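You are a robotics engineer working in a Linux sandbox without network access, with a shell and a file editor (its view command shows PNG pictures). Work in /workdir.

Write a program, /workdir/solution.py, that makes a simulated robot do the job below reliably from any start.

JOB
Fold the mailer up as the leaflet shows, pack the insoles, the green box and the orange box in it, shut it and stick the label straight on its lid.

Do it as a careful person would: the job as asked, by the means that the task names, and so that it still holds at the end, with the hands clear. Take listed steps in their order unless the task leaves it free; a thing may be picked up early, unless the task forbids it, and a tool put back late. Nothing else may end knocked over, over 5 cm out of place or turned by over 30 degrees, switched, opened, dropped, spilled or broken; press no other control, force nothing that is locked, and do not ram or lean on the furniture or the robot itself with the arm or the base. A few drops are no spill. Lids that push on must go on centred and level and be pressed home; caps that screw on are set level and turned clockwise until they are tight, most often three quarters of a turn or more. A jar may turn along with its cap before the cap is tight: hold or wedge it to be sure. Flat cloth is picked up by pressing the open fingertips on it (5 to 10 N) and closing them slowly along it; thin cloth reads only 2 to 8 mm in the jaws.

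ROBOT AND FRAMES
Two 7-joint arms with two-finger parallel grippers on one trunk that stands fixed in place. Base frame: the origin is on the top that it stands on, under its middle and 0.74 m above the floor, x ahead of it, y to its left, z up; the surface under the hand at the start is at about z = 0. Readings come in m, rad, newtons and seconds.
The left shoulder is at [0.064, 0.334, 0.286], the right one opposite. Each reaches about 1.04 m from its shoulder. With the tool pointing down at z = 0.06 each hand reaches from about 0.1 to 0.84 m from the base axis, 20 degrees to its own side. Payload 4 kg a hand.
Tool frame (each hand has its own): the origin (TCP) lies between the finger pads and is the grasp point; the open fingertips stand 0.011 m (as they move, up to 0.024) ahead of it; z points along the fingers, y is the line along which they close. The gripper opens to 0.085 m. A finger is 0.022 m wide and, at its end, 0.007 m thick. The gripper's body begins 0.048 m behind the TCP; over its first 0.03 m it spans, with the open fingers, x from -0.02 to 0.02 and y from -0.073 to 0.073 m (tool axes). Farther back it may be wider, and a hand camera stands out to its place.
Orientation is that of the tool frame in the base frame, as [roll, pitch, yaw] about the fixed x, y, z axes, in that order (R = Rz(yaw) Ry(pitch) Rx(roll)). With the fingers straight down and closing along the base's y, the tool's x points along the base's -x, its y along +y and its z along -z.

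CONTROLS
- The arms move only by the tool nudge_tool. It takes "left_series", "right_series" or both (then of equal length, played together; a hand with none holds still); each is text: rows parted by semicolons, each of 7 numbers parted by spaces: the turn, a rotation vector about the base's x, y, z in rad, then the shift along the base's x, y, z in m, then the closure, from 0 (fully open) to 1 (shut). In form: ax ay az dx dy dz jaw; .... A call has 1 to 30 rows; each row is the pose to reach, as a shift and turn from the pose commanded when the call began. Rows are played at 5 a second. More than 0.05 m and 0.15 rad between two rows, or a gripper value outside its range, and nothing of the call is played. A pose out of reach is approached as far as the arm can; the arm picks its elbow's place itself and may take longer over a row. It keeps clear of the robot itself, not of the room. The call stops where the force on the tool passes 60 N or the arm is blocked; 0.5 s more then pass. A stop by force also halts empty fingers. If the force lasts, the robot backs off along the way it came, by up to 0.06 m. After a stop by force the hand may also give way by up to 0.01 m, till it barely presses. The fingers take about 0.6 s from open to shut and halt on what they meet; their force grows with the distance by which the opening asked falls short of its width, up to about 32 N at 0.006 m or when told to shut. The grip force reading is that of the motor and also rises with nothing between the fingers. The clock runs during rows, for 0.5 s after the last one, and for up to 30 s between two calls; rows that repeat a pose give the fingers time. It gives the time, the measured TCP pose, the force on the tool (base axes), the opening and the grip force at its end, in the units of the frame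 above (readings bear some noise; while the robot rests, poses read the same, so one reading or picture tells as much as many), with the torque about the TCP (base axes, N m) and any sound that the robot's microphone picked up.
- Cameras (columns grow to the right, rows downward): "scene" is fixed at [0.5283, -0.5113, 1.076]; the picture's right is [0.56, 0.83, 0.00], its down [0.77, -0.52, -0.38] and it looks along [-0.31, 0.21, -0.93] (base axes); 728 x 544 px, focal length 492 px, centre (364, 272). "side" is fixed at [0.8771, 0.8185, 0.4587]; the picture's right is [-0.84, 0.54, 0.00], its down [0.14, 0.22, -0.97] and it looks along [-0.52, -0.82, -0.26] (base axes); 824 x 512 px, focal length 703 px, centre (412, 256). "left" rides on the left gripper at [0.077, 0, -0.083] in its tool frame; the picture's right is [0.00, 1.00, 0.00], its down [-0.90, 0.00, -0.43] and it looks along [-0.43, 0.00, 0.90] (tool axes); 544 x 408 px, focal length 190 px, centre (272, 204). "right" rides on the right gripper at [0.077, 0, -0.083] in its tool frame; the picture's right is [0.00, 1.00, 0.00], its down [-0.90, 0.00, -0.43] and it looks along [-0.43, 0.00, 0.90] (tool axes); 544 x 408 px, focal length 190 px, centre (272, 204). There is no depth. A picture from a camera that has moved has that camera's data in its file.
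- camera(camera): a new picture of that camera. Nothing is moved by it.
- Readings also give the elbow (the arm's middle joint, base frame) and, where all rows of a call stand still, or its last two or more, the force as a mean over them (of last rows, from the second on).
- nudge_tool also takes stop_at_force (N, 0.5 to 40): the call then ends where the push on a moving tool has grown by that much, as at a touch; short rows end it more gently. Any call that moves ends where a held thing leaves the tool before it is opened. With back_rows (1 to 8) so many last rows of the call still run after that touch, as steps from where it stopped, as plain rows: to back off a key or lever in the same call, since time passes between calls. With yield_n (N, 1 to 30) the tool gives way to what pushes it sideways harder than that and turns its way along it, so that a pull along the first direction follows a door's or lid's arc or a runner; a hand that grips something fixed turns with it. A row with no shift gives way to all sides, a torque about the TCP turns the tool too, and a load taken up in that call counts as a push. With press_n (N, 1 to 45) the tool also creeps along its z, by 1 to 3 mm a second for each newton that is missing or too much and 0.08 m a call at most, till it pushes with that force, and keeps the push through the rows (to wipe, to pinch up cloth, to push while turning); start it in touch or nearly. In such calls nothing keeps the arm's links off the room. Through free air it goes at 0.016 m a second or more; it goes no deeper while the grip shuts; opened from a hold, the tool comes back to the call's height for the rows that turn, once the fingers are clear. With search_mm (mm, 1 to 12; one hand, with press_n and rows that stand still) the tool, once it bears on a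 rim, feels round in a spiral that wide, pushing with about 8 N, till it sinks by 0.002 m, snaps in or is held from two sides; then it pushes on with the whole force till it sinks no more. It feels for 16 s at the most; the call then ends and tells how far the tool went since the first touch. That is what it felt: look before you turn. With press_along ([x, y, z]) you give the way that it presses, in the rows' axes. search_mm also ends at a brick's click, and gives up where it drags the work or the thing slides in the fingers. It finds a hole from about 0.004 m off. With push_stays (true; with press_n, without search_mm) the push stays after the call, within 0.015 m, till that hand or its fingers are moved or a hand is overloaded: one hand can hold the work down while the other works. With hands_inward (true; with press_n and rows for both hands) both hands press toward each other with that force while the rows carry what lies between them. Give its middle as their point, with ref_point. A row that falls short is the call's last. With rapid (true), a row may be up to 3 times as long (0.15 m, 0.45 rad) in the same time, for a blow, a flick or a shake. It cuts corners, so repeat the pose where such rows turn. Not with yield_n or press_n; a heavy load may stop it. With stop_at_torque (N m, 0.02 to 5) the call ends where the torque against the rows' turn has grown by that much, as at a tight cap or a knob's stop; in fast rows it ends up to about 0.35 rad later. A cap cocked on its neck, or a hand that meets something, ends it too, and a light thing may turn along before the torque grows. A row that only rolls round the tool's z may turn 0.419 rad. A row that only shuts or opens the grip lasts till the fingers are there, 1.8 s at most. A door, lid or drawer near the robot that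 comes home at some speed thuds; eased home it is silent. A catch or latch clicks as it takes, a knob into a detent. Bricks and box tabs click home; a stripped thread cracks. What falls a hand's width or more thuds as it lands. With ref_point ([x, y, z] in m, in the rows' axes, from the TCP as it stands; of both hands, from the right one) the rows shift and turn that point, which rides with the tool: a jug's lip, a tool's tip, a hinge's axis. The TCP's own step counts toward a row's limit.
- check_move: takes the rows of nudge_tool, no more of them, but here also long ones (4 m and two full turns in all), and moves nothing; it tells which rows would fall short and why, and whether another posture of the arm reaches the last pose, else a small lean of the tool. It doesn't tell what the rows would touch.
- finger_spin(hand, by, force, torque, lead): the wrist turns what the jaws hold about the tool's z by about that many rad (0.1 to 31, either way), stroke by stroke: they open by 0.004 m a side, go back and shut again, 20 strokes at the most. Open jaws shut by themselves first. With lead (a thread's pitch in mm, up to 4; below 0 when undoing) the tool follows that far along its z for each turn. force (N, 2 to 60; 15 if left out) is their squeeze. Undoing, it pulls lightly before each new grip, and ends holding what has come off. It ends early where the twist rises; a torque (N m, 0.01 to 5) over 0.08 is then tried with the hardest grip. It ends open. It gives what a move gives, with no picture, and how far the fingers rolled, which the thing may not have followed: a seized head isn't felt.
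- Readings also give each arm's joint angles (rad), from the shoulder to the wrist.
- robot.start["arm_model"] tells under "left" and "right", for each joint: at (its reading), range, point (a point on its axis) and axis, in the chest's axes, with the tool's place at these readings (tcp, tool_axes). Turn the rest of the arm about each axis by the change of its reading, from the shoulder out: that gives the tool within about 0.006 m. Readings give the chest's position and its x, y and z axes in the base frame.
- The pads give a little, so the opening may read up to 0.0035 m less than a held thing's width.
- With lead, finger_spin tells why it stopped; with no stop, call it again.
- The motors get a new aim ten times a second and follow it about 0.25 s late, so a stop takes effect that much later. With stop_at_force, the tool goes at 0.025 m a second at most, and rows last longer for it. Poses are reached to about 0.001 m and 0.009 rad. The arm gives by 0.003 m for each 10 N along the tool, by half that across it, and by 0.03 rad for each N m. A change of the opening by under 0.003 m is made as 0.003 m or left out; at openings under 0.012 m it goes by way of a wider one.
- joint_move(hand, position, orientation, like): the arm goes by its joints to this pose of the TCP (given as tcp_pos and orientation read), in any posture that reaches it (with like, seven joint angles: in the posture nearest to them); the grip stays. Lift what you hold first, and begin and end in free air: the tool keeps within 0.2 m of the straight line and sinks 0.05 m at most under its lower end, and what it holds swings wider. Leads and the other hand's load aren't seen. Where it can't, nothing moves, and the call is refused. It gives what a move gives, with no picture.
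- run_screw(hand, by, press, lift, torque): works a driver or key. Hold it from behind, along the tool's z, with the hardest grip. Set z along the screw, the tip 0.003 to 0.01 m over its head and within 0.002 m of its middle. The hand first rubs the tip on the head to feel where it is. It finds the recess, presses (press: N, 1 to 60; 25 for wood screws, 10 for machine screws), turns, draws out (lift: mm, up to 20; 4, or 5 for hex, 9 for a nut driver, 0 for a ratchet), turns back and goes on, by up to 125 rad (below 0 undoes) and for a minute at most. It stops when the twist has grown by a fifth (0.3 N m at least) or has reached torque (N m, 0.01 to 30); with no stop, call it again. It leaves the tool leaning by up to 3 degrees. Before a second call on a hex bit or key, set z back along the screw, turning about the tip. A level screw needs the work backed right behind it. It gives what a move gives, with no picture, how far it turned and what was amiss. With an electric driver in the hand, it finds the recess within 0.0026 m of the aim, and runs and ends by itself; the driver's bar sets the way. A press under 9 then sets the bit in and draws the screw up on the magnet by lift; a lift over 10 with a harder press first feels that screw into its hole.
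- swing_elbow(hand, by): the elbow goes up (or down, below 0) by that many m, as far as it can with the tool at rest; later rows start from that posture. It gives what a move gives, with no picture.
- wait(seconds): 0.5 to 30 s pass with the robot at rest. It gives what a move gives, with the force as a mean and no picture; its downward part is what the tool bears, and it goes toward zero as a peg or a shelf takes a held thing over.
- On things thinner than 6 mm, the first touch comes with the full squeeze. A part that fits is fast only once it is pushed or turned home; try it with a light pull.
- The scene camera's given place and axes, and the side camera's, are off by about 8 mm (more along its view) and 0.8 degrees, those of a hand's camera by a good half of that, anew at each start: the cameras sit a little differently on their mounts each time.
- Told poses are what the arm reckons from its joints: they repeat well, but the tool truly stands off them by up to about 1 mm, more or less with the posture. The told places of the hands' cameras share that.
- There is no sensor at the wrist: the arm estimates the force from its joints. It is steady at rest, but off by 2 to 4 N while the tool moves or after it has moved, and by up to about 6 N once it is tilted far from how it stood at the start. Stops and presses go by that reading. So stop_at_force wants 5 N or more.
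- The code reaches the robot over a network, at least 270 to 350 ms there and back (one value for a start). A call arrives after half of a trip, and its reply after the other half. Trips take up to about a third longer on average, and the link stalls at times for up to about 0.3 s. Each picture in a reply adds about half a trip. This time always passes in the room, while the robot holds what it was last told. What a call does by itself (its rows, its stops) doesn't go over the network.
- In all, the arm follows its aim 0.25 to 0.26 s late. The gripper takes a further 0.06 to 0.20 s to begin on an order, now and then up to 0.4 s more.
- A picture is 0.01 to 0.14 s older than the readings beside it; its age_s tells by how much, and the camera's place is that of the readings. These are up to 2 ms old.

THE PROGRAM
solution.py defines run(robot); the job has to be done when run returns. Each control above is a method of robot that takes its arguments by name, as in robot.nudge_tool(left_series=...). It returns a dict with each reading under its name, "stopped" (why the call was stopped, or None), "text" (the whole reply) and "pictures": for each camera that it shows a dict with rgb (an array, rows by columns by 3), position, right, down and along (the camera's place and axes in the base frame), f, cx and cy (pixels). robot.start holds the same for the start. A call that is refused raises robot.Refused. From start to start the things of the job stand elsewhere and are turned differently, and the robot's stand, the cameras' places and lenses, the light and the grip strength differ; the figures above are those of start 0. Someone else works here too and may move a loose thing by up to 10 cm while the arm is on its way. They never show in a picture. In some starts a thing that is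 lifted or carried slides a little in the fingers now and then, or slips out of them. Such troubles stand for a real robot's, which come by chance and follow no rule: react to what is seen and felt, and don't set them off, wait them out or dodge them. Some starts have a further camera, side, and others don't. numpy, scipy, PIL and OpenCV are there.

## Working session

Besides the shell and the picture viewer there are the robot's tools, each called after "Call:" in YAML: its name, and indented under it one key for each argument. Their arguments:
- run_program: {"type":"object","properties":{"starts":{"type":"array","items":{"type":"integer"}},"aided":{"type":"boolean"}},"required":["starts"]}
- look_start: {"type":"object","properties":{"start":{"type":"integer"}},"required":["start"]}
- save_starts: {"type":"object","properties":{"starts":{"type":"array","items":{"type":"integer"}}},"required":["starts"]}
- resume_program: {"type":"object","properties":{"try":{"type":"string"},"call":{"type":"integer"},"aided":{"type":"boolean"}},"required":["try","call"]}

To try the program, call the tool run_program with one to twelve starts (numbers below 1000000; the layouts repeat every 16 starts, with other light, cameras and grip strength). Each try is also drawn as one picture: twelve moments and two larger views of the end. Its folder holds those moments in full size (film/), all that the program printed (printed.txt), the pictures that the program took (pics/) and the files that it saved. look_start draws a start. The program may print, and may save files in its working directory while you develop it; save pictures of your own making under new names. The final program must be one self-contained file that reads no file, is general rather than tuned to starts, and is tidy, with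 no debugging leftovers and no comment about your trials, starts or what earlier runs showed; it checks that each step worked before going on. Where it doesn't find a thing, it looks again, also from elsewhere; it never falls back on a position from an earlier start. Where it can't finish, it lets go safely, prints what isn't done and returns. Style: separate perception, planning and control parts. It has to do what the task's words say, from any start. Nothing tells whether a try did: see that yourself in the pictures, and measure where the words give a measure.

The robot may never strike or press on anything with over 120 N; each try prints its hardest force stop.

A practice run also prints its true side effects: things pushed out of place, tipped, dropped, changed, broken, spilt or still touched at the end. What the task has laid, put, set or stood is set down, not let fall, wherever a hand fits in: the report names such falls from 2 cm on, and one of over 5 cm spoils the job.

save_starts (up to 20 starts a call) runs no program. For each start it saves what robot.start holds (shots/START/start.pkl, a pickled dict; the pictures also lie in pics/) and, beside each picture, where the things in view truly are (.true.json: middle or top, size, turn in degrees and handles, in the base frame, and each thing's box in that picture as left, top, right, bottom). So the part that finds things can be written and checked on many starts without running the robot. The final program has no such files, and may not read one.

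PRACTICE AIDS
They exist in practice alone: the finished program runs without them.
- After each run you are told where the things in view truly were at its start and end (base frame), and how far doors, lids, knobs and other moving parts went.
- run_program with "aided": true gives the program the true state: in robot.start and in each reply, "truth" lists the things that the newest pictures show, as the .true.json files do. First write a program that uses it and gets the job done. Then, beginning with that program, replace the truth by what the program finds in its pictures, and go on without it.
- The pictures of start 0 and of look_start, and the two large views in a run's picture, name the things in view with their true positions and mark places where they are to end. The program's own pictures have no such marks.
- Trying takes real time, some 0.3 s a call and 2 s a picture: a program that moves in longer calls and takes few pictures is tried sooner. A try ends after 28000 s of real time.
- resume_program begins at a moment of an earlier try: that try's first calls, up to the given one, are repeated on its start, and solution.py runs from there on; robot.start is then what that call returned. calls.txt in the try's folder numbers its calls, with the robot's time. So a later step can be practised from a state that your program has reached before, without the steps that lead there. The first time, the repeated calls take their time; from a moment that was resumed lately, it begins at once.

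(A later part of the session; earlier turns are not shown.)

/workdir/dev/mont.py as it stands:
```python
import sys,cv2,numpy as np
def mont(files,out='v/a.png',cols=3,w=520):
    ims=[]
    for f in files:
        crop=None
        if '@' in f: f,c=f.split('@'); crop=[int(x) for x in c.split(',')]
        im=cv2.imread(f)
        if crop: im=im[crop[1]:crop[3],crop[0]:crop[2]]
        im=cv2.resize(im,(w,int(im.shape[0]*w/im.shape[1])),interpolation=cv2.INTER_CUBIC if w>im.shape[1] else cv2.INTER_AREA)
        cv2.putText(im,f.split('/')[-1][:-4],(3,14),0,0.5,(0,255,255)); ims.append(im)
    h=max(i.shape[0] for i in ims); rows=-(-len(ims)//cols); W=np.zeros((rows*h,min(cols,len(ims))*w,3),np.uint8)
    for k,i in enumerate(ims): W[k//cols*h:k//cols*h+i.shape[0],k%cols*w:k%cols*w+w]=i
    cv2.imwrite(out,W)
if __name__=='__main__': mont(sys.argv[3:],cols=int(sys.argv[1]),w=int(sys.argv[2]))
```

```bash
cd /workdir && cat dev/x2.py && cat dev/lib1.py && cat dev/b.py
```

```text
CARD=0.003
def at(x,y,z,axes,gap=0): return Pose(mm(x,y,z),axes,gap/1000)
def corner_offset(axes,direction):
    """From the middle of the shut fingertips to their edge that leads in a direction."""
    pull=direction@axes[:,:2]
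    return axes[:,:2]@(np.where(abs(pull)>0.02,np.sign(pull),0)*[PAD_HALF_WIDTH,PAD_THICKNESS])
def edge_lift(hinge,out,length,axes,push,upto):
    half=-corner_offset(axes,-out)@out
    low=-corner_offset(axes,-Z)[2]
    foot=hinge+out*half+Z*(low-0.001)
    way=[Pose(foot+out*(length+0.008)+0.03*Z,axes),0.1,Pose(foot+out*(length+0.006)+0.008*Z,axes),0.03,Pose(foot+out*(length+0.004),axes)]
    way+=[Pose(foot+out*(length-push),axes)]*2
    for a in rad(np.arange(5,upto+1,5)):
        way+=[length*0.45,Pose(foot+(length-push)*(out*np.cos(a)+Z*np.sin(a)),axes)]
    way+=[0.12,way[-1].shifted(0.03*(out*np.cos(a)+Z*np.sin(a)))]
    return way
def against(hinge,out,up,radius,angle,axes):
    """shut fingertips behind a panel"""
    a=rad(angle); ahead=up*np.cos(a)-out*np.sin(a)
    point=hinge+radius*(out*np.cos(a)+up*np.sin(a))-ahead*CARD/2
    offset=corner_offset(axes,ahead); side=np.cross(out,up)
    return Pose(point-offset+side*(side@offset),axes)
class Job:
    def __init__(self,robot):
        self.s=Spy(robot); self.rig=self.s.attach(Rig(self.s)); self.locate()
    def locate(self,cam=None):
        if cam: self.rig.look(cam)
        self.M=self.s.place()
    def travel(self,**ways): self.rig.travel(**{h:self.M.carry(w) for h,w in ways.items()})
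    def stroke(self,hand,way,speed=0.1):
        stopped=self.rig.move(hand,self.M.carry(way),speed)
        if stopped and 'left the tool' in stopped: return self.stroke(hand,way[-1:],speed)
        if stopped: raise Trouble(stopped)
    def own(self,hand):
        a=self.rig.aim[hand]; return Pose(self.M.to_own(a.tip),self.M.axes.T@a.axes,a.gap)
    def hold(self,hand,pose,force):
        touch=pose.shifted((abs(pose.axes[2,0])*PAD_HALF_WIDTH+0.001)*Z); sink=force/3300
        press=-Z-0.5*pose.axes[:,2]*[1,1,0]
        self.stroke(hand,[0.2,touch.shifted(0.012*Z),0.04,touch,touch.shifted(sink*press)])
        felt=self.rig.read(hand,'force')[2]
        if felt<force-4: self.stroke(hand,[touch.shifted(min(sink*force/max(felt,1),force/1600)*press)],0.04)
    def up(self,hand,z): return self.own(hand).at_height(z)
    def front(self):
        H=at(20,28,3,leaning(35,0,-Y)); hinge=mm(22,-49,0)
        lift=edge_lift(hinge,-Y,0.06,leaning(0,0,-Y),0.008,60)
        self.travel(left=[H.at_height(0.15),H.at_height(0.03)],right=[lift[0].at_height(0.12).shifted(mm(-100,-30,0)),lift[0]])
        self.locate('side'); self.hold('left',H,26)
        self.stroke('right',lift)
        W=leaning(-5,-35,-Y); W1=leaning(0,-20,-Y); hinge=mm(-25,-49,1.5)
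        self.stroke('right',[0.2,at(-25,-135,45,W1),at(-25,-130,8,W1),0.08,at(-25,-110,10,W1),at(-25,-95,22,W1)]+[against(hinge,-Y,Z,r,a,W) for a,r in((60,.045),(90,.045),(115,.047),(130,.052),(143,.05))])
        self.rig.wait(4)
        self.stroke('right',[against(hinge,-Y,Z,.05,a,W) for a in(120,90,70)]+[0.2,at(-60,-130,100,W)])
    def shift(self,goal):
        G=at(40,-55,38,leaning(0,-7,-X),40)
        self.travel(left=[self.up('left',0.1),G.at_height(0.1)],right=[at(-220,-130,120,leaning(-10,-20,-Y))])
        self.locate()
        self.stroke('left',[0.15,G,G.opened(0.02),G.opened(0),G.opened(0)])
        self.M=goal
        self.stroke('left',[G.opened(0)]); self.stroke('left',[G,G,0.2,G.at_height(0.1)])
        self.locate('side')
    def back0(self):
        self.rig.repose('left',self.M.carry([at(30,120,120,leaning(0,0,-Y))])[0],0.8)
    def back(self):
        H=at(0,140,3,leaning(0,-35,-Y))
        W=leaning(0,0,-Y)
        lift=edge_lift(mm(0,205,0),Y,0.054,W,0.007,60)
        self.travel(left=[lift[0]],right=[H.at_height(0.03)])
        self.hold('right',H,32); self.locate()
        self.stroke('left',lift[:-2]); self.stroke('left',lift[-2:])
    def unhold(self,hand):
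        self.stroke(hand,[0.06,self.own(hand).shifted(0.022*Z+0.011*self.own(hand).axes[:,2]*[1,1,0])]); self.rig.settle(hand)
    def back2(self):
        W=leaning(0,0,-Y); H=at(-182,-10,3,leaning(-22,-15,-Y))
        self.unhold('right')
        self.travel(right=[at(-60,0,40,leaning(-10,-20,-Y)),H.at_height(0.03)]); self.hold('right',H,34); self.locate()
        def chain(a): r=np.interp(a,[1.5,5.5,16,30,45,60,140],[204,202.5,200,197.5,195,194,197]); return at(-30,49+11+r*np.cos(rad(a)),r*np.sin(rad(a)),W)
        self.stroke('left',[at(-30,272,45,W),at(-30,272,6,W),0.05,chain(1.5),chain(5.5),0.1,chain(16)])
        self.stroke('left',[chain(30),chain(45)])
        self.stroke('left',[chain(60),chain(75),chain(90)])
        if self.s.ang('B')<50: return
        self.stroke('left',[chain(105),chain(120),chain(132),chain(143)])
        self.rig.wait(4); self.rig.look('side')
        self.stroke('left',[chain(a) for a in(125,110,95,80)]+[at(0,115,240,W)],0.2)
    def lift_side(self,s):
        worker='left' if s>0 else 'right'; holder=other(worker)
        H=at(s*118,-5,3,leaning(-s*35,-12,-Y)); W=leaning(0,-10 if s<0 else 0,-Y)
        lift=edge_lift(mm(s*161,0,0),s*X,0.061,W,0.007,60)
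        self.travel(**{worker:[lift[0].at_height(0.12),lift[0]],holder:[H.at_height(0.09).shifted(mm(-s*100,-30,0)),H.at_height(0.03)]})
        self.hold(holder,H,32); self.locate('side')
        self.stroke(worker,lift[:-2]); self.stroke(worker,lift[-2:]); self.unhold(holder)
    def clear(self):
        self.unhold('right'); W=leaning(0,0,-Y)
        self.travel(left=[at(100,-100,250,W),at(220,-100,150,W)],right=[self.up('right',0.09)])
    def ears(self,s):
        worker='left' if s>0 else 'right'; holder=other(worker)
        H=at(-s*78,-8,3,leaning(-s*25,-14,-Y))
        def sweep(e,W,z):
            way=[]
            for a in(-12,15,45,75,105,130,150):
                ahead=-e*Y*np.cos(rad(a))-s*X*np.sin(rad(a)); along=s*X*np.cos(rad(a))-e*Y*np.sin(rad(a))
                way.append(Pose(mm(s*90,e*54,z)+0.032*along-ahead*(CARD/2+corner_offset(W,ahead)@ahead),W))
            return way
        front=sweep(-1,leaning(s*10,-8,-Y),20); back=sweep(1,leaning(s*48,-20,-Y),24)
        self.travel(**{worker:[front[0].at_height(0.09).shifted(mm(s*40,0,0)),front[0].at_height(0.09).shifted(mm(0,-25,0))],holder:[H.at_height(0.03)]})
        self.hold(holder,H,28); self.locate('side')
        self.stroke(worker,[0.2,front[0].shifted(mm(0,-15,0)),0.1]+front+front[-1:]*6)
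        self.stroke(worker,front[-2:-5:-1]+[at(s*135,0,30,front[0].axes)],0.15)
        self.travel(**{worker:[at(s*155,20,40,back[0].axes),at(s*155,80,35,back[0].axes)]})
        self.stroke(worker,back+back[-1:]*6)
        self.stroke(worker,back[-2:-4:-1]+[at(s*125,5,30,back[0].axes),at(s*170,0,70,back[0].axes)],0.15)
    def roll(self,s):
        worker='left' if s>0 else 'right'
        def P(x,z,lean,gap):
            W=leaning(s*lean,-10,-Y); out=W[:,1]*np.sign(W[0,1]*s)
            return Pose(mm(s*x,-3,z)+out*(gap/2+4)/1000,W,gap/1000)
        def polar(*ar): return [P(93+r*np.cos(rad(a)),1.5+r*np.sin(rad(a)),35,0) for a,r in ar]
        self.travel(**{worker:[P(240,50,35,0),P(235,10,35,0)]})
        self.stroke(worker,polar((3,116),(11,111),(26,109),(45,108),(62,108),(78,108))+[0.15]+polar((60,108),(40,106),(30,98),(32,79)),0.09)
        self.stroke(worker,polar((50,78),(70,78),(85,78),(96,78)),0.08); self.rig.look('side')
        B=((78,76,35,18),(72.5,70,35,24),(69.5,62,30,26),(70,53,22,24),(72,44,12,21),(76,34,4,15),(80.5,32,0,10)); p=B[-1]
        for way in(B[:2],B[2:3],B[3:4],B[4:6],B[6:]):
            self.stroke(worker,[P(*b) for b in way],0.03)
        self.stroke(worker,[P(*p).opened(0)]*2); self.rig.look(other(worker)); self.rig.look('side')
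        self.stroke(worker,[P(*p).opened(0.04)]*2+[P(*p).opened(0.04).shifted(0.08*Z)])
def run(robot):
    j=Job(robot)
    try: exec(DO)
    except Trouble as e: print('TROUBLE',e)
    j.s.show('end')

import json, pickle, time, sys
np.set_printoptions(precision=4, suppress=True, linewidth=200)
PIV={'right inner wall':(161,0),'right wall top':(154,0),'right outer wall':(93,0),'left inner wall':(-161,0),'left wall top':(-154,0),'left outer wall':(-93,0),'front wall':(0,-49),'back wall':(0,49),'lid':(0,110),'tuck flap':(0,205),'right front ear':(90,-80),'right back ear':(90,80),'left front ear':(-90,-80),'left back ear':(-90,80)}
ABBR={'front wall':'F','back wall':'B','lid':'L','tuck flap':'K'}
for _s,_a in(('right','+'),('left','-')):
    ABBR.update({f'{_s} front ear':'Ef'+_a,f'{_s} back ear':'Eb'+_a,f'{_s} outer wall':'O'+_a,f'{_s} wall top':'T'+_a,f'{_s} inner wall':'I'+_a,f'{_s} lid wing':'W'+_a})
class Spy:
    """wraps robot: keeps truth, logs"""
    def __init__(s,robot):
        s.r=robot; s.truth={}; s.Refused=robot.Refused; s.n=RESUME_N; s.fresh=set(); s.rig=None; s.pending=None; s.shown={}; s.extra=lambda:None; s.states={}; s.state=pickle.loads(RESUME) if RESUME else None
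        st=dict(robot.start)
        if 'left_width' not in st: st.update(robot.wait(seconds=0.5)); s.n+=1
        st.setdefault('arm_model',ARM_MODEL); s.start=st; s.note(st,'start')
    def note(s,rep,name):
        if 'left_width' in rep: s.last=rep
        T=rep.get('truth') or []
        if isinstance(T,dict): T=T.get('things',[])
        if T: s.fresh={t['name'] for t in T}
        for t in T: s.truth[t['name']]=t
        with open('log.jsonl','a') as f: f.write(json.dumps(dict({k:v for k,v in rep.items() if k not in('pictures','arm_model')},call=name,n=s.n),default=str)+'\n')
        tx=rep.get('text','')
        if name!='start':
            if rep.get('stopped'): print('  STOP',s.n,rep['stopped'][:160])
            for line in tx.split('\n'):
                if any(w in line.lower() for w in(' short','sound','click','thud','heard')): print('  TXT',s.n,line[:260])
    def __getattr__(s,name):
        f=getattr(s.r,name)
        def call(**k):
            s.flush(); s.save(); s.n+=1; rep=f(**k); s.note(rep,name)
            if name!='camera':
                fr=sys._getframe(1); N=[]
                while fr:
                    if fr.f_code.co_name=='run': break
                    if fr.f_code.co_name not in('play','move','wait','stroke'): N.append(fr.f_code.co_name)
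                    fr=fr.f_back
                s.pending=N[0] if N else name
            return rep
        return call
    def attach(s,rig):
        s.rig=rig
        if s.state:
            rig.aim={h:Pose(*a) for h,a in s.state['aim'].items()}
            if type(s.r).__name__=='Mock':
                for h,a in rig.aim.items(): s.r.st.update({h+'_tcp_pos':list(a.tcp),h+'_orientation':list(Rotation.from_matrix(a.axes).as_euler('xyz')),h+'_width':a.gap})
                s.r.st['truth']=list(s.state['truth'].values()); s.truth={}; s.fresh=set()
            s.truth={**s.state['truth'],**s.truth}
        return rig
    def flush(s):
        if s.pending: s.show(s.pending,auto=True)
    def save(s):
        if s.rig:
            with open('states.pkl','ab') as f: pickle.dump((s.n,dict(aim={h:(a.tip,a.axes,a.gap) for h,a in s.rig.aim.items()},truth=s.truth,extra=s.extra())),f)
    def place(s):
        m=s.truth['mailer']; A=[(0,0)];B=[m['centre'][:2]]
        for n,p in PIV.items():
            t=s.truth.get('mailer '+n)
            if t and t['name'] in s.fresh and abs(t['pivot'][2]-0.002)<0.004: A.append(vec(*p)/1000);B.append(t['pivot'][:2])
        if len(A)<4: return Place(*m['centre'][:2],rad(m['yaw']))
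        A=np.array(A,float)@[1,1j];B=np.array(B)@[1,1j]
        a=np.angle(((B-B.mean())*np.conj(A-A.mean())).sum()); c=B.mean()-A.mean()*np.exp(1j*a)
        return Place(c.real,c.imag,a)
    def ang(s,a):
        return next(s.truth['mailer '+n]['now'] for n,b in ABBR.items() if b==a)
    def show(s,tag='',auto=False):
        rig=s.rig; s.save(); s.pending=None
        m=s.truth.get('mailer'); L=s.last; out=''
        if m:
            v=vec(*np.array(m['centre'])*1000,m['yaw'],m['tilt'])
            if not auto or np.abs(v-s.shown.get('M',0)).max()>1.1: out+="M(%.0f,%.0f,%.0f|%.0f|%.0f) "%tuple(v); s.shown['M']=v
        for n,a in ABBR.items():
            if 'mailer '+n in s.fresh:
                v=s.truth['mailer '+n]['now']
                if abs(v-(s.shown.get(a,0) if auto else 0))>1.5: out+=f"{a}={v:.0f} "; s.shown[a]=v
        R=turn(Z,rad(m['yaw'])) if m else np.eye(3)
        for h in HANDS:
            F=np.array(L[h+'_force'])@R
            if not auto or np.abs(F-s.shown.get(h,0)).max()>3.5:
                s.shown[h]=F
                if np.abs(F).max()>3.5: out+=f"|{h[0]} F({','.join('%.0f'%v for v in F)}) e({','.join('%.0f'%v for v in (np.array(L[h+'_tcp_pos'])-rig.aim[h].tcp)@R*1000)}) "
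            w=L[h+'_width']-rig.aim[h].gap
            if abs(w-s.shown.get(h+'w',0))>0.001: out+=f"|{h[0]} w{L[h+'_width']*1000:.1f} "; s.shown[h+'w']=w
        if out or not auto: print(f"[{s.n}] {tag} t{L['t']:.0f} "+out)
import sys,glob,pickle,subprocess,os
os.chdir('/workdir'); out=''.join(open(f).read() for f in sorted(glob.glob('src/[a-y]_*.py')))+open('dev/model.py').read()
res='RESUME_N=0; RESUME=None\n'; tail=''; st='0'
for a in sys.argv[1:]:
    if a[0]=='@':
        r,n=a[1:].split(':'); d=glob.glob(f'runs/{r}*' if '_' not in r else f'runs/{r}')[0]; S={}; st=str(int(d.split('start')[1])%16)
        with open(d+'/states.pkl','rb') as f:
            try:
                while 1: k,v=pickle.load(f); S[k]=v
            except EOFError: pass
        res=f'RESUME_N={n}; RESUME={pickle.dumps(S[int(n)])!r}\n'
    elif '=' in a: tail+=a+'\n'
    else: tail+=open(f'dev/{a}.py').read()
open('solution.py','w').write(out+res+open('dev/lib1.py').read()+tail)
os.system(f'python3 dev/mock.py {st} 2>&1 | tail -12 | cut -c1-200; date')
```

```bash
cd /workdir && cat src/a_geom.py src/b_kin.py src/e_rig.py; cat dev/model.py; cat dev/mock.py
```

```text
import itertools

import cv2
import numpy as np
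from scipy import ndimage, optimize
from scipy.spatial.transform import Rotation

# =====================================================================================
# Geometry
# =====================================================================================

HANDS = ("left", "right")
X, Y, Z = np.eye(3)
rad, deg = np.radians, np.degrees


class Trouble(Exception):
    """A step that did not work and could not be put right."""


def vec(*values):
    return np.array(values, float)


def mm(*values):
    return vec(*values) / 1000


def unit(v):
    return np.asarray(v, float) / np.linalg.norm(v)


def wrap(angle, period=2 * np.pi):
    return (angle + period / 2) % period - period / 2


def turn(axis, angle):
    """The matrix of a turn about a unit axis."""
    x, y, z = axis
    k = np.array([[0, -z, y], [z, 0, -x], [-y, x, 0]])
    return np.eye(3) + np.sin(angle) * k + (1 - np.cos(angle)) * k @ k


def turn_between(start, end):
    return Rotation.from_matrix(end @ start.T).as_rotvec()


def other(hand):
    return "left" if hand == "right" else "right"


class Place:
    """Where a thing lies on the bench: its middle and its turn about the vertical."""

    def __init__(self, x, y, yaw):
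        self.origin = vec(x, y, 0)
        self.yaw = wrap(yaw)
        self.axes = turn(Z, yaw)

    def __repr__(self):
        return f"({self.origin[0]:.4f}, {self.origin[1]:.4f}, {deg(self.yaw):.1f} deg)"

    def to_base(self, points):
        return np.asarray(points) @ self.axes.T + self.origin

    def to_own(self, points):
        return (np.asarray(points) - self.origin) @ self.axes

    def carry(self, way):
        """A hand's way, given in the thing's own frame, in the base frame."""
        return [Pose(self.to_base(p.tip), self.axes @ p.axes, p.gap) if isinstance(p, Pose) else p for p in way]


ROW_TIME = 0.2
FULL_GAP = 0.085
PAD_HALF_WIDTH = 0.011
PAD_THICKNESS = 0.0075


def finger_reach(gap):
    """How far the fingertips stand ahead of the TCP: they swing on links."""
    return np.sqrt(0.0575 ** 2 - (max(gap, 0) / 2 - 0.0057) ** 2) - 0.0332


class Pose:
    """A hand: the point between its fingertips, its tool axes (columns) and its opening."""

    def __init__(self, tip, axes, gap=0.0):
        self.tip, self.axes, self.gap = np.asarray(tip, float), axes, gap

    @classmethod
    def from_tcp(cls, tcp, axes, gap):
        return cls(tcp + axes[:, 2] * finger_reach(gap), axes, gap)

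    @property
    def tcp(self):
        return self.tip - self.axes[:, 2] * finger_reach(self.gap)

    def shifted(self, by):
        return Pose(self.tip + by, self.axes, self.gap)

    def backed(self, distance):
        return self.shifted(-distance * self.axes[:, 2])

    def at_height(self, z):
        return self.shifted((z - self.tip[2]) * Z)

    def opened(self, gap):
        return Pose(self.tip, self.axes, gap)

    def toward(self, end, share):
        swing = Rotation.from_rotvec(share * turn_between(self.axes, end.axes)).as_matrix()
        return Pose(self.tip + share * (end.tip - self.tip), swing @ self.axes,
                    self.gap + share * (end.gap - self.gap))

    def steps_to(self, end, step, twist):
        return max(1, int(np.ceil(max(np.linalg.norm(end.tcp - self.tcp) / step,
                                      np.linalg.norm(end.tip - self.tip) / step,
                                      np.linalg.norm(turn_between(self.axes, end.axes)) / twist) - 1e-6)))


def leaning(toward_x, toward_y, camera):
    """Tool axes with the fingers down, the wrist leaning by so many degrees toward x and y,
    and the camera on the given side."""
    z = -unit(vec(np.tan(rad(toward_x)), np.tan(rad(toward_y)), 1))
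    x = unit(camera - z * (camera @ z))
    return np.column_stack([x, np.cross(z, x), z])




def rows_along(start, way, speed):
    """One pose a row along a way: a list of poses, in which a number sets the speed from there on."""
    rows = []
    for goal in way:
        if not isinstance(goal, Pose):
            speed = goal
            continue
        steps = start.steps_to(goal, speed * ROW_TIME, 0.145)
        rows += [start.toward(goal, (k + 1) / steps) for k in range(steps)]
        start = goal
    return rows


NEAREST_WRIST = 0.25


class Arm:
    """The kinematics of one arm, from the model that the robot gives."""

    def __init__(self, model, chest):
        self.limits = np.array(model["range"])
        self.zero = np.array(model["at"])
        self.points = np.array(model["point"]) + chest
        self.axes = np.array([unit(a) for a in model["axis"]])
        self.tcp = np.array(model["tcp"]) + chest
        self.tool = Rotation.from_matrix(np.array(model["tool_axes"]).T).as_matrix()
        self.tcp, self.tool, self.points, self.axes = self.forward(np.zeros(7))
        self.zero = np.zeros(7)
        self.signs = np.sign(self.axes.sum(axis=1))
        self.shoulder = vec(*self.points[0, :2], self.points[1, 2])
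        self.upper, self.lower, self.hand = np.diff([*self.points[1::2, 2], self.tcp[2]])

    def forward(self, joints):
        """The TCP, the tool axes, and a point and the axis of each joint."""
        axes, shift, points, directions = np.eye(3), np.zeros(3), [], []
        for point, axis, angle in zip(self.points, self.axes, joints - self.zero):
            points.append(axes @ point + shift)
            directions.append(axes @ axis)
            axes = axes @ turn(axis, angle)
            shift = points[-1] - axes @ point
        return axes @ self.tcp + shift, axes @ self.tool, np.array(points), np.array(directions)

    def wrist(self, pose):
        return pose.tcp - self.hand * pose.axes[:, 2]

    def posture(self, pose, swivel):
        """The joints and the elbow for a pose with the elbow swung out by an angle; None if out of reach."""
        reach = self.wrist(pose) - self.shoulder
        length = np.linalg.norm(reach)
        bend = (length ** 2 - self.upper ** 2 - self.lower ** 2) / (2 * self.upper * self.lower)
        if abs(bend) > 0.999:
            return None
        line = reach / length
        along = (self.upper ** 2 - self.lower ** 2 + length ** 2) / (2 * length)
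        elbow = along * line + np.sqrt(self.upper ** 2 - along ** 2) * (turn(line, swivel) @ unit(Z - line * line[2]))
        angles = [np.arctan2(elbow[1], elbow[0]), np.arccos(np.clip(elbow[2] / self.upper, -1, 1))]
        frame = turn(Z, angles[0]) @ turn(Y, angles[1])
        forearm = frame.T @ (reach - elbow)
        angles += [np.arctan2(forearm[1], forearm[0]), np.arccos(bend)]
        rest = (frame @ turn(Z, angles[2]) @ turn(Y, angles[3])).T @ pose.axes @ self.tool.T
        angles += [np.arctan2(rest[1, 2], rest[0, 2]), np.arccos(np.clip(rest[2, 2], -1, 1)),
                   np.arctan2(rest[2, 1], -rest[2, 0])]
        return np.array(angles) * self.signs, self.shoulder + elbow

    def follow(self, joints, pose):
        """The joints after a short straight move to a pose, made with the least joint motion."""
        for _ in range(3):
            tcp, tool, points, axes = self.forward(joints)
            jacobian = np.vstack([np.cross(axes, tcp - points).T, axes.T])
            error = np.concatenate([pose.tcp - tcp, turn_between(tool, pose.axes)])
            joints = joints + jacobian.T @ np.linalg.solve(jacobian @ jacobian.T + 1e-4 * np.eye(6), error)
        return joints



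    def roll(self, pose):
        """How far the camera is turned from facing away from the shoulder; the wrist cannot pass half a turn."""
        outward = self.wrist(pose) - self.shoulder
        upright = Rotation.align_vectors([-Z], [pose.axes[:, 2]])[0].apply(pose.axes[:, 0])
        return wrap(np.arctan2(upright[1], upright[0]) - np.arctan2(outward[1], outward[0]))

    def slack(self, pose):
        """By how much the wrist is farther from the shoulder than the folded elbow demands."""
        return np.linalg.norm(self.wrist(pose) - self.shoulder) - NEAREST_WRIST

    def free_way(self, start, end, speed):
        """Rows through free air that roll the wrist the possible way round and keep it off the shoulder."""
        middle = start.toward(end, 0.5)
        if abs(wrap(self.roll(middle) - (self.roll(start) + self.roll(end)) / 2)) > np.pi / 2:
            middle = Pose(middle.tip, middle.axes @ turn(Z, np.pi), middle.gap)
        rows = rows_along(start, [middle, end], 0.85 * speed)
        for k, pose in enumerate(rows[:-1]):
            outward = self.wrist(pose) - self.shoulder
            needed = np.sqrt(max((NEAREST_WRIST + 0.01) ** 2 - outward[2] ** 2, 0.18 ** 2))
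            outward[2] = 0
            rows[k] = pose.shifted(unit(outward) * max(0, needed - np.linalg.norm(outward)))
        return rows_along(start, rows, speed)


# =====================================================================================
# Control
# =====================================================================================

MAX_ROWS = 30


class Rig:
    """The two arms: moves from pose to pose, and the newest readings."""

    def __init__(self, robot):
        self.robot = robot
        self.reading = robot.start
        chest = vec(*robot.start["chest position"])
        self.arms = {hand: Arm(robot.start["arm_model"][hand], chest) for hand in HANDS}
        self.aim = {hand: self.pose(hand) for hand in HANDS}

    def read(self, hand, name):
        return np.array(self.reading[f"{hand}_{name}"], float)

    def pose(self, hand):
        axes = Rotation.from_euler("xyz", self.read(hand, "orientation")).as_matrix()
        return Pose.from_tcp(self.read(hand, "tcp_pos"), axes, min(self.read(hand, "width"), FULL_GAP))

    def settle(self, hand):
        """Takes the measured pose for the commanded one; right for a hand that bears on nothing."""
        now = self.pose(hand)
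        self.aim[hand] = Pose.from_tcp(now.tcp, now.axes, self.aim[hand].gap)

    def look(self, camera):
        return self.robot.camera(camera=camera)["pictures"][camera]

    def wait(self, seconds):
        self.reading = self.robot.wait(seconds=seconds)

    def play(self, rows, **options):
        """Plays lists of poses, one pose a row. Returns why the robot stopped, or None."""
        count = max(map(len, rows.values()))
        rows = {hand: poses + poses[-1:] * (count - len(poses)) for hand, poses in rows.items()}
        for first in range(0, count, MAX_ROWS):
            part = {hand: poses[first:first + MAX_ROWS] for hand, poses in rows.items()}
            series = {f"{hand}_series": "; ".join(self.row(hand, pose) for pose in poses)
                      for hand, poses in part.items()}
            self.reading = self.robot.nudge_tool(**series, **options)
            stopped = self.reading["stopped"] or ("out of reach" if " short" in self.reading["text"] else None)
            for hand, poses in part.items():
                self.aim[hand] = poses[-1]
            if stopped:
                for hand in HANDS if self.reading["stopped"] else part:
                    self.settle(hand)
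                return stopped
        return None

    def row(self, hand, pose):
        aim = self.aim[hand]
        closure = np.clip(1 - pose.gap / FULL_GAP, 0, 1)
        return " ".join(f"{v:.5f}" for v in (*turn_between(aim.axes, pose.axes), *(pose.tcp - aim.tcp), closure))

    def move(self, hand, way, speed=0.24, **options):
        """Moves a hand through poses; a number among them sets the speed from there on."""
        return self.play({hand: rows_along(self.aim[hand], way, speed)}, **options)

    def travel(self, **ways):
        """Moves one hand or both through free air."""
        rows = {}
        for hand, way in ways.items():
            stops = [self.aim[hand], *way]
            rows[hand] = [row for start, end in zip(stops, way) for row in self.arms[hand].free_way(start, end, 0.245)]
        stopped = self.play(rows)
        for hand in ways:
            self.settle(hand)
        if stopped:
            raise Trouble(f"a move through free air was stopped: {stopped}")

    def repose(self, hand, pose, swivel):
        """Goes to a pose by the joints, with the elbow swung forward by an angle."""
        postures = [self.arms[hand].posture(pose, sign * swivel) for sign in (1, -1)]
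        joints = max(postures, key=lambda posture: posture[1][0])[0]
        self.reading = self.robot.joint_move(
            hand=hand, position=pose.tcp.tolist(), like=joints.tolist(),
            orientation=Rotation.from_matrix(pose.axes).as_euler("xyz").tolist())
        self.settle(hand)
ARM_MODEL={"left": {"at": [0.82502, 0.40212, 0.02862, 1.54252, -0.01134, 1.19677, 2.34782], "range": [[-3.05433, 3.05433], [-2.19911, 2.19911], [-3.05433, 3.05433], [0.03491, 2.53073], [-3.05433, 3.05433], [-2.04204, 2.04204], [-3.05433, 3.05433]], "point": [[0.06, 0.33, -0.1283], [0.0639, 0.3336, 0.0], [0.1245, 0.2775, 0.1936], [0.1758, 0.2125, 0.3871], [0.3072, 0.0697, 0.311], [0.3762, -0.0008, 0.2723], [0.3762, -0.0009, 0.1049]], "axis": [[0.0, 0.0, -1.0], [0.7346, 0.6785, 0.0], [0.2656, -0.2875, 0.9202], [0.7164, 0.6976, 0.0112], [0.6524, -0.6642, -0.3651], [0.7136, 0.7006, 0.0006], [0.0006, 0.0003, -1.0]], "slides": [False, False, False, False, False, False, False], "tcp": [0.3763, -0.0009, -0.0372], "tool_axes": [[-1.0, 0.0008, -0.0006], [0.0008, 1.0, 0.0003], [0.0006, 0.0003, -1.0]]}, "right": {"at": [-1.48213, 0.43249, 0.10699, 1.45787, -0.0466, 1.25384, -1.54846], "range": [[-3.05433, 3.05433], [-2.19911, 2.19911], [-3.05433, 3.05433], [0.03491, 2.53073], [-3.05433, 3.05433], [-2.04204, 2.04204], [-3.05433, 3.05433]], "point": [[0.06, -0.33, -0.1283], [0.0546, -0.3305, 0.0], [0.0561, -0.4189, 0.191], [0.0703, -0.5068, 0.3818], [0.0721, -0.7048, 0.3165], [0.0699, -0.8054, 0.2834], [0.07, -0.8054, 0.116]], "axis": [[0.0, 0.0, 1.0], [0.9961, 0.0886, 0.0], [-0.0371, 0.4176, -0.9079], [0.999, -0.0084, -0.0447], [0.022, 0.9499, 0.3119], [0.9997, -0.023, -0.0004], [0.0004, -0.0003, 1.0]], "slides": [False, False, False, False, False, False, False], "tcp": [0.07, -0.8053, -0.0261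], "tool_axes": [[-1.0, 0.0006, 0.0004], [0.0006, 1.0, 0.0003], [-0.0004, 0.0003, -1.0]]}}
"""kinematic mock: only catches python errors and row-limit errors"""
import sys,pickle,runpy,io,contextlib,os,numpy as np
from scipy.spatial.transform import Rotation as R
from scipy.spatial.distance import cdist
NT=27
def cloud(p,q,j):
    h=(1-j)*.0425; tip=np.sqrt(.0575**2-(h-.0057)**2)-.0332; P=[]
    for d,x,y in((0,.011,h+.008),(.007,.011,h+.0127),(.02,.011,h+.018),(.038,.0195,h+.026),(.05,.0195,h+.0315),(.07,.0195,max(.048,h+.03)),(.088,.0195,.062+h*.2)):
        P+=[(a*x,b*y,tip-d) for a in(-1,0,1) for b in(-1,0,1)]
    for z in np.arange(-.05,-.33,-.02): P+=[((.0375 if z>-.12 else .044)*np.cos(a),(.0375 if z>-.12 else .044)*np.sin(a),z) for a in np.arange(12)*np.pi/6]
    P+=[(x,y,z) for x in(-.054,.06,.08,.10) for y in(-.02,0,.02) for z in(-.085,-.105,-.125)]+[(x,y,z) for x in(.06,.09) for y in(-.045,-.02,0,.02,.045) for z in(-.15,-.17)]
    return q.apply(P)+p
class Mock:
    class Refused(Exception): pass
    def __init__(s,n):
        import json
        s.start=pickle.load(open(f'/workdir/shots/{n}/start.pkl','rb')); T={}
        for c in('scene','side','left','right'):
            for t in json.load(open(f'/workdir/shots/{n}/pics/000_{c}.true.json'))['things']: T[t['name']]=t
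        s.start['truth']=list(T.values()); s.st=dict(s.start,text='',stopped=None)
    def who(s):
        f=sys._getframe(3); N=[]
        while f and f.f_code.co_name!='run':
            if f.f_code.co_name not in('play','move','stroke','travel','<module>'): N.append(f'{f.f_code.co_name}:{f.f_lineno}')
            f=f.f_back
        return N[:2]
    def nudge_tool(s,**k):
        C={h:[cloud(s.st[h+'_tcp_pos'],R.from_euler('xyz',s.st[h+'_orientation']),1-s.st[h+'_width']/.085)]*30 for h in('left','right')}
        for h in('left','right'):
            if h+'_series' in k:
                rows=np.array([[float(v) for v in r.split()] for r in k[h+'_series'].split(';')]); assert len(rows)<=30
                a=np.vstack([np.zeros(7),rows]); m=3 if k.get('rapid') else 1
                assert np.linalg.norm(np.diff(a[:,3:6],axis=0),axis=1).max()<=0.05*m
                assert (R.from_rotvec(a[1:,:3])*R.from_rotvec(a[:-1,:3]).inv()).magnitude().max()<=0.15*m
                P=s.st[h+'_tcp_pos']+rows[:,3:6]; Q=R.from_rotvec(rows[:,:3])*R.from_euler('xyz',s.st[h+'_orientation'])
                d=np.linalg.norm(P-0.3095*Q.apply([0,0,1])-[0.06,0.33 if h=='left' else -0.33,0.286],axis=1)
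                if d.min()<0.243 or d.max()>0.72: print('REACH',h,s.who(),d.min().round(3),d.max().round(3),file=sys.stderr)
                C[h]=[cloud(p,q,j) for p,q,j in zip(P,Q,rows[:,6])]
                s.st[h+'_tcp_pos']=list(s.st[h+'_tcp_pos']+rows[-1,3:6]); s.st[h+'_width']=0.085*(1-rows[-1,6])
                s.st[h+'_orientation']=list((R.from_rotvec(rows[-1,:3])*R.from_euler('xyz',s.st[h+'_orientation'])).as_euler('xyz'))
        d=min(cdist(a,b).min() for a,b in zip(*C.values())); z=min(a[:,2].min() for c in C.values() for a in [x[NT:] for x in c])
        if d<0.012 or z<-0.002: print('CLOSE',s.who(),d.round(3),z.round(3),file=sys.stderr)
        s.st['t']+=len(rows)*0.2+0.85; return dict(s.st)
    def joint_move(s,hand,position,orientation,like=None):
        s.st[hand+'_tcp_pos']=position; s.st[hand+'_orientation']=orientation; s.st[hand+'_joint angles']=like; s.st['t']+=4; return dict(s.st)
    def wait(s,seconds): s.st['t']+=seconds; return dict(s.st)
    def __getattr__(s,n): return lambda **k: dict(s.st)
os.chdir('/tmp'); m=Mock(int(sys.argv[1]) if len(sys.argv)>1 else 0)
with contextlib.redirect_stdout(io.StringIO()): runpy.run_path('/workdir/solution.py')['run'](m)
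print('mock ok, t',round(m.st['t']))
```

Call:
resume_program:
  try: "021_start0"
  call: 47
  aided: true

```text
start 0: the program ran to its end; ended at 145 s after 14 calls; force stops 0; side effects: order box is still touched; picture: runs/025_start0/film.png
truly, at the start (base frame, m): mailer middle [0.221, -0.22, 0.002], turned 96.0 degrees; insoles middle [0.16, -0.588, 0.017], turned -103.0 degrees; mailer inside top [0.217, -0.221, 0.003], turned 96.0 degrees; green box middle [0.081, -0.571, 0.017], turned -103.0 degrees; orange box middle [-0.002, -0.552, 0.017], turned -103.0 degrees; label middle [0.225, 0.164, 0.075], turned 73.0 degrees; work t-shirt middle [-0.052, -0.832, 0.048], its own corners (two of the hem, then the upper outer ends) [[-0.061, -0.738, 0.008], [-0.033, -0.842, 0.006], [-0.181, -0.751, 0.016], [0.007, -0.763, 0.005]], the middle of its top edge [-0.085, -0.942, 0.008], 12% lying open; mailer right front ear middle [0.288, -0.102, 0.002], turned to -0.0 degrees (shut 90.0, open 0.0); laundry tub middle [-0.075, -0.84, 0.043], turned -180.0 degrees; mailer right inner wall middle [0.202, -0.03, 0.002], turned to -0.0 degrees (shut 90.0, open 0.0); mailer right wall top middle [0.206, -0.063, 0.002], turned to -0.0 degrees (shut 90.0, open 0.0); mailer right outer wall middle [0.209, -0.097, 0.002], turned to -0.0 degrees (shut 90.0, open 0.0); mailer front wall middle [0.3, -0.212, 0.002], turned to 0.0 degrees (shut 90.0, open 0.0); label feeder middle [0.178, 0.179, 0.038], turned 73.0 degrees; goods board middle [0.086, -0.572, 0.005], turned -103.0 degrees; mailer right back ear middle [0.133, -0.117, 0.002], turned to 0.0 degrees (shut 90.0, open 0.0)
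truly, at the end (base frame, m): mailer middle [0.282, -0.163, 0.002], turned 91.0 degrees; insoles middle [0.16, -0.588, 0.017], turned -103.0 degrees; mailer inside top [0.278, -0.163, 0.003], turned 91.0 degrees; green box middle [0.081, -0.571, 0.017], turned -103.0 degrees; label middle [0.225, 0.164, 0.075], turned 73.0 degrees; mailer left outer wall middle [0.285, -0.287, 0.002], turned to 0.2 degrees (shut 90.0, open 0.0); mailer left front ear middle [0.344, -0.273, 0.029], turned to -0.7 degrees (shut 90.0, open 0.0); mailer right inner wall middle [0.28, -0.059, 0.07], turned to 61.3 degrees (shut 90.0, open 0.0); mailer left wall top middle [0.286, -0.321, 0.002], turned to -1.1 degrees (shut 90.0, open 0.0); mailer left back ear middle [0.225, -0.276, 0.028], turned to 0.2 degrees (shut 90.0, open 0.0); mailer right wall top middle [0.279, -0.032, 0.053], turned to 40.3 degrees (shut 90.0, open 0.0); mailer front wall middle [0.341, -0.162, 0.03], turned to 70.7 degrees (shut 90.0, open 0.0); mailer right front ear middle [0.318, -0.07, 0.036], turned to 82.0 degrees (shut 90.0, open 0.0); mailer right lid wing middle [0.189, -0.061, 0.102], turned to 0.2 degrees (shut 90.0, open 0.0); mailer left inner wall middle [0.287, -0.354, 0.002], turned to 1.1 degrees (shut 90.0, open 0.0); mailer right back ear middle [0.238, -0.068, 0.036], turned to 72.9 degrees (shut 90.0, open 0.0)
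truly, parts that move: mailer right front ear turns from 90 (shut) to 0 (open) degrees: -0 at the start, -0 to 105.1 on the way, 82 at the end; mailer right inner wall turns from 90 (shut) to 0 (open) degrees: -0 at the start, -0 to 110.4 on the way, 61.3 at the end; mailer right wall top turns from 90 (shut) to 0 (open) degrees: -0 at the start, -0 to 76.1 on the way, 40.3 at the end; mailer right outer wall turns from 90 (shut) to 0 (open) degrees: -0 at the start, -0 to 94.6 on the way, 89.8 at the end; mailer front wall turns from 90 (shut) to 0 (open) degrees: 0 at the start, 0 to 72.8 on the way, 70.7 at the end; mailer right back ear turns from 90 (shut) to 0 (open) degrees: 0 at the start, 0 to 101.3 on the way, 72.9 at the end; mailer left outer wall turns from 90 (shut) to 0 (open) degrees: 0.2 at the start, 0.2 to 0.2 on the way, 0.2 at the end; mailer left front ear turns from 90 (shut) to 0 (open) degrees: -0.8 at the start, -0.8 to -0.7 on the way, -0.7 at the end
[48] travel t124 M(283,-163,2|91|0) F=73 B=70 I+=22 |r F(1,1,26) e(1,1,7) 
[49] roll t128 Ef+=82 Eb+=73 O+=27 T+=8 I+=42 |l F(4,-0,2) e(1,0,0) 
[50] roll t130 Ef+=94 Eb+=93 O+=91 T+=6 I+=30 
[52] roll t133 Ef+=105 Eb+=101 O+=94 T+=29 I+=49 |l F(1,0,6) e(-1,-0,3) |l w25.2 
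[53] roll t134 T+=58 |l w25.2 
[54] roll t136 Ef+=97 Eb+=91 O+=91 T+=76 I+=54 |l w25.2 
  STOP 55 stopped in row 4 (left hand): the held thing left the tool; the commanded pose is now the measured one
[55] roll t138 F=71 Ef+=89 Eb+=89 O+=89 T+=74 I+=95 |r F(-0,-0,6) e(0,0,0) 
[56] roll t139 |l w15.1 
[57] roll t140 T+=71 I+=104 |l w12.5 
[58] roll t142 I+=110 |l F(2,-1,6) e(0,0,2) |l w9.1 
[61] end t145 M(282,-163,2|91|0) F=71 Ef+=82 Eb+=73 T+=40 I+=61 |l w40.3 |r F(0,-0,6) e(0,-0,0)
```

```bash
cd /workdir && ls runs/025_start0/pics runs/025_start0/film
```

```text
runs/025_start0/film:
00_120s.png
01_120s.png
02_128s.png
03_128s.png
04_128s.png
05_136s.png
06_136s.png
07_145s.png
08_145s.png
09_145s.png
10_145s.png
11_145s.png

runs/025_start0/pics:
078_side.json
078_side.png
087_right.json
087_right.png
088_side.json
088_side.png
```

```bash
cd /workdir && python3 dev/mont.py 2 800 runs/025_start0/pics/078_side.png runs/025_start0/pics/088_side.png runs/025_start0/pics/087_right.png runs/025_start0/film/11_145s.png
```

```text
(no output)
```

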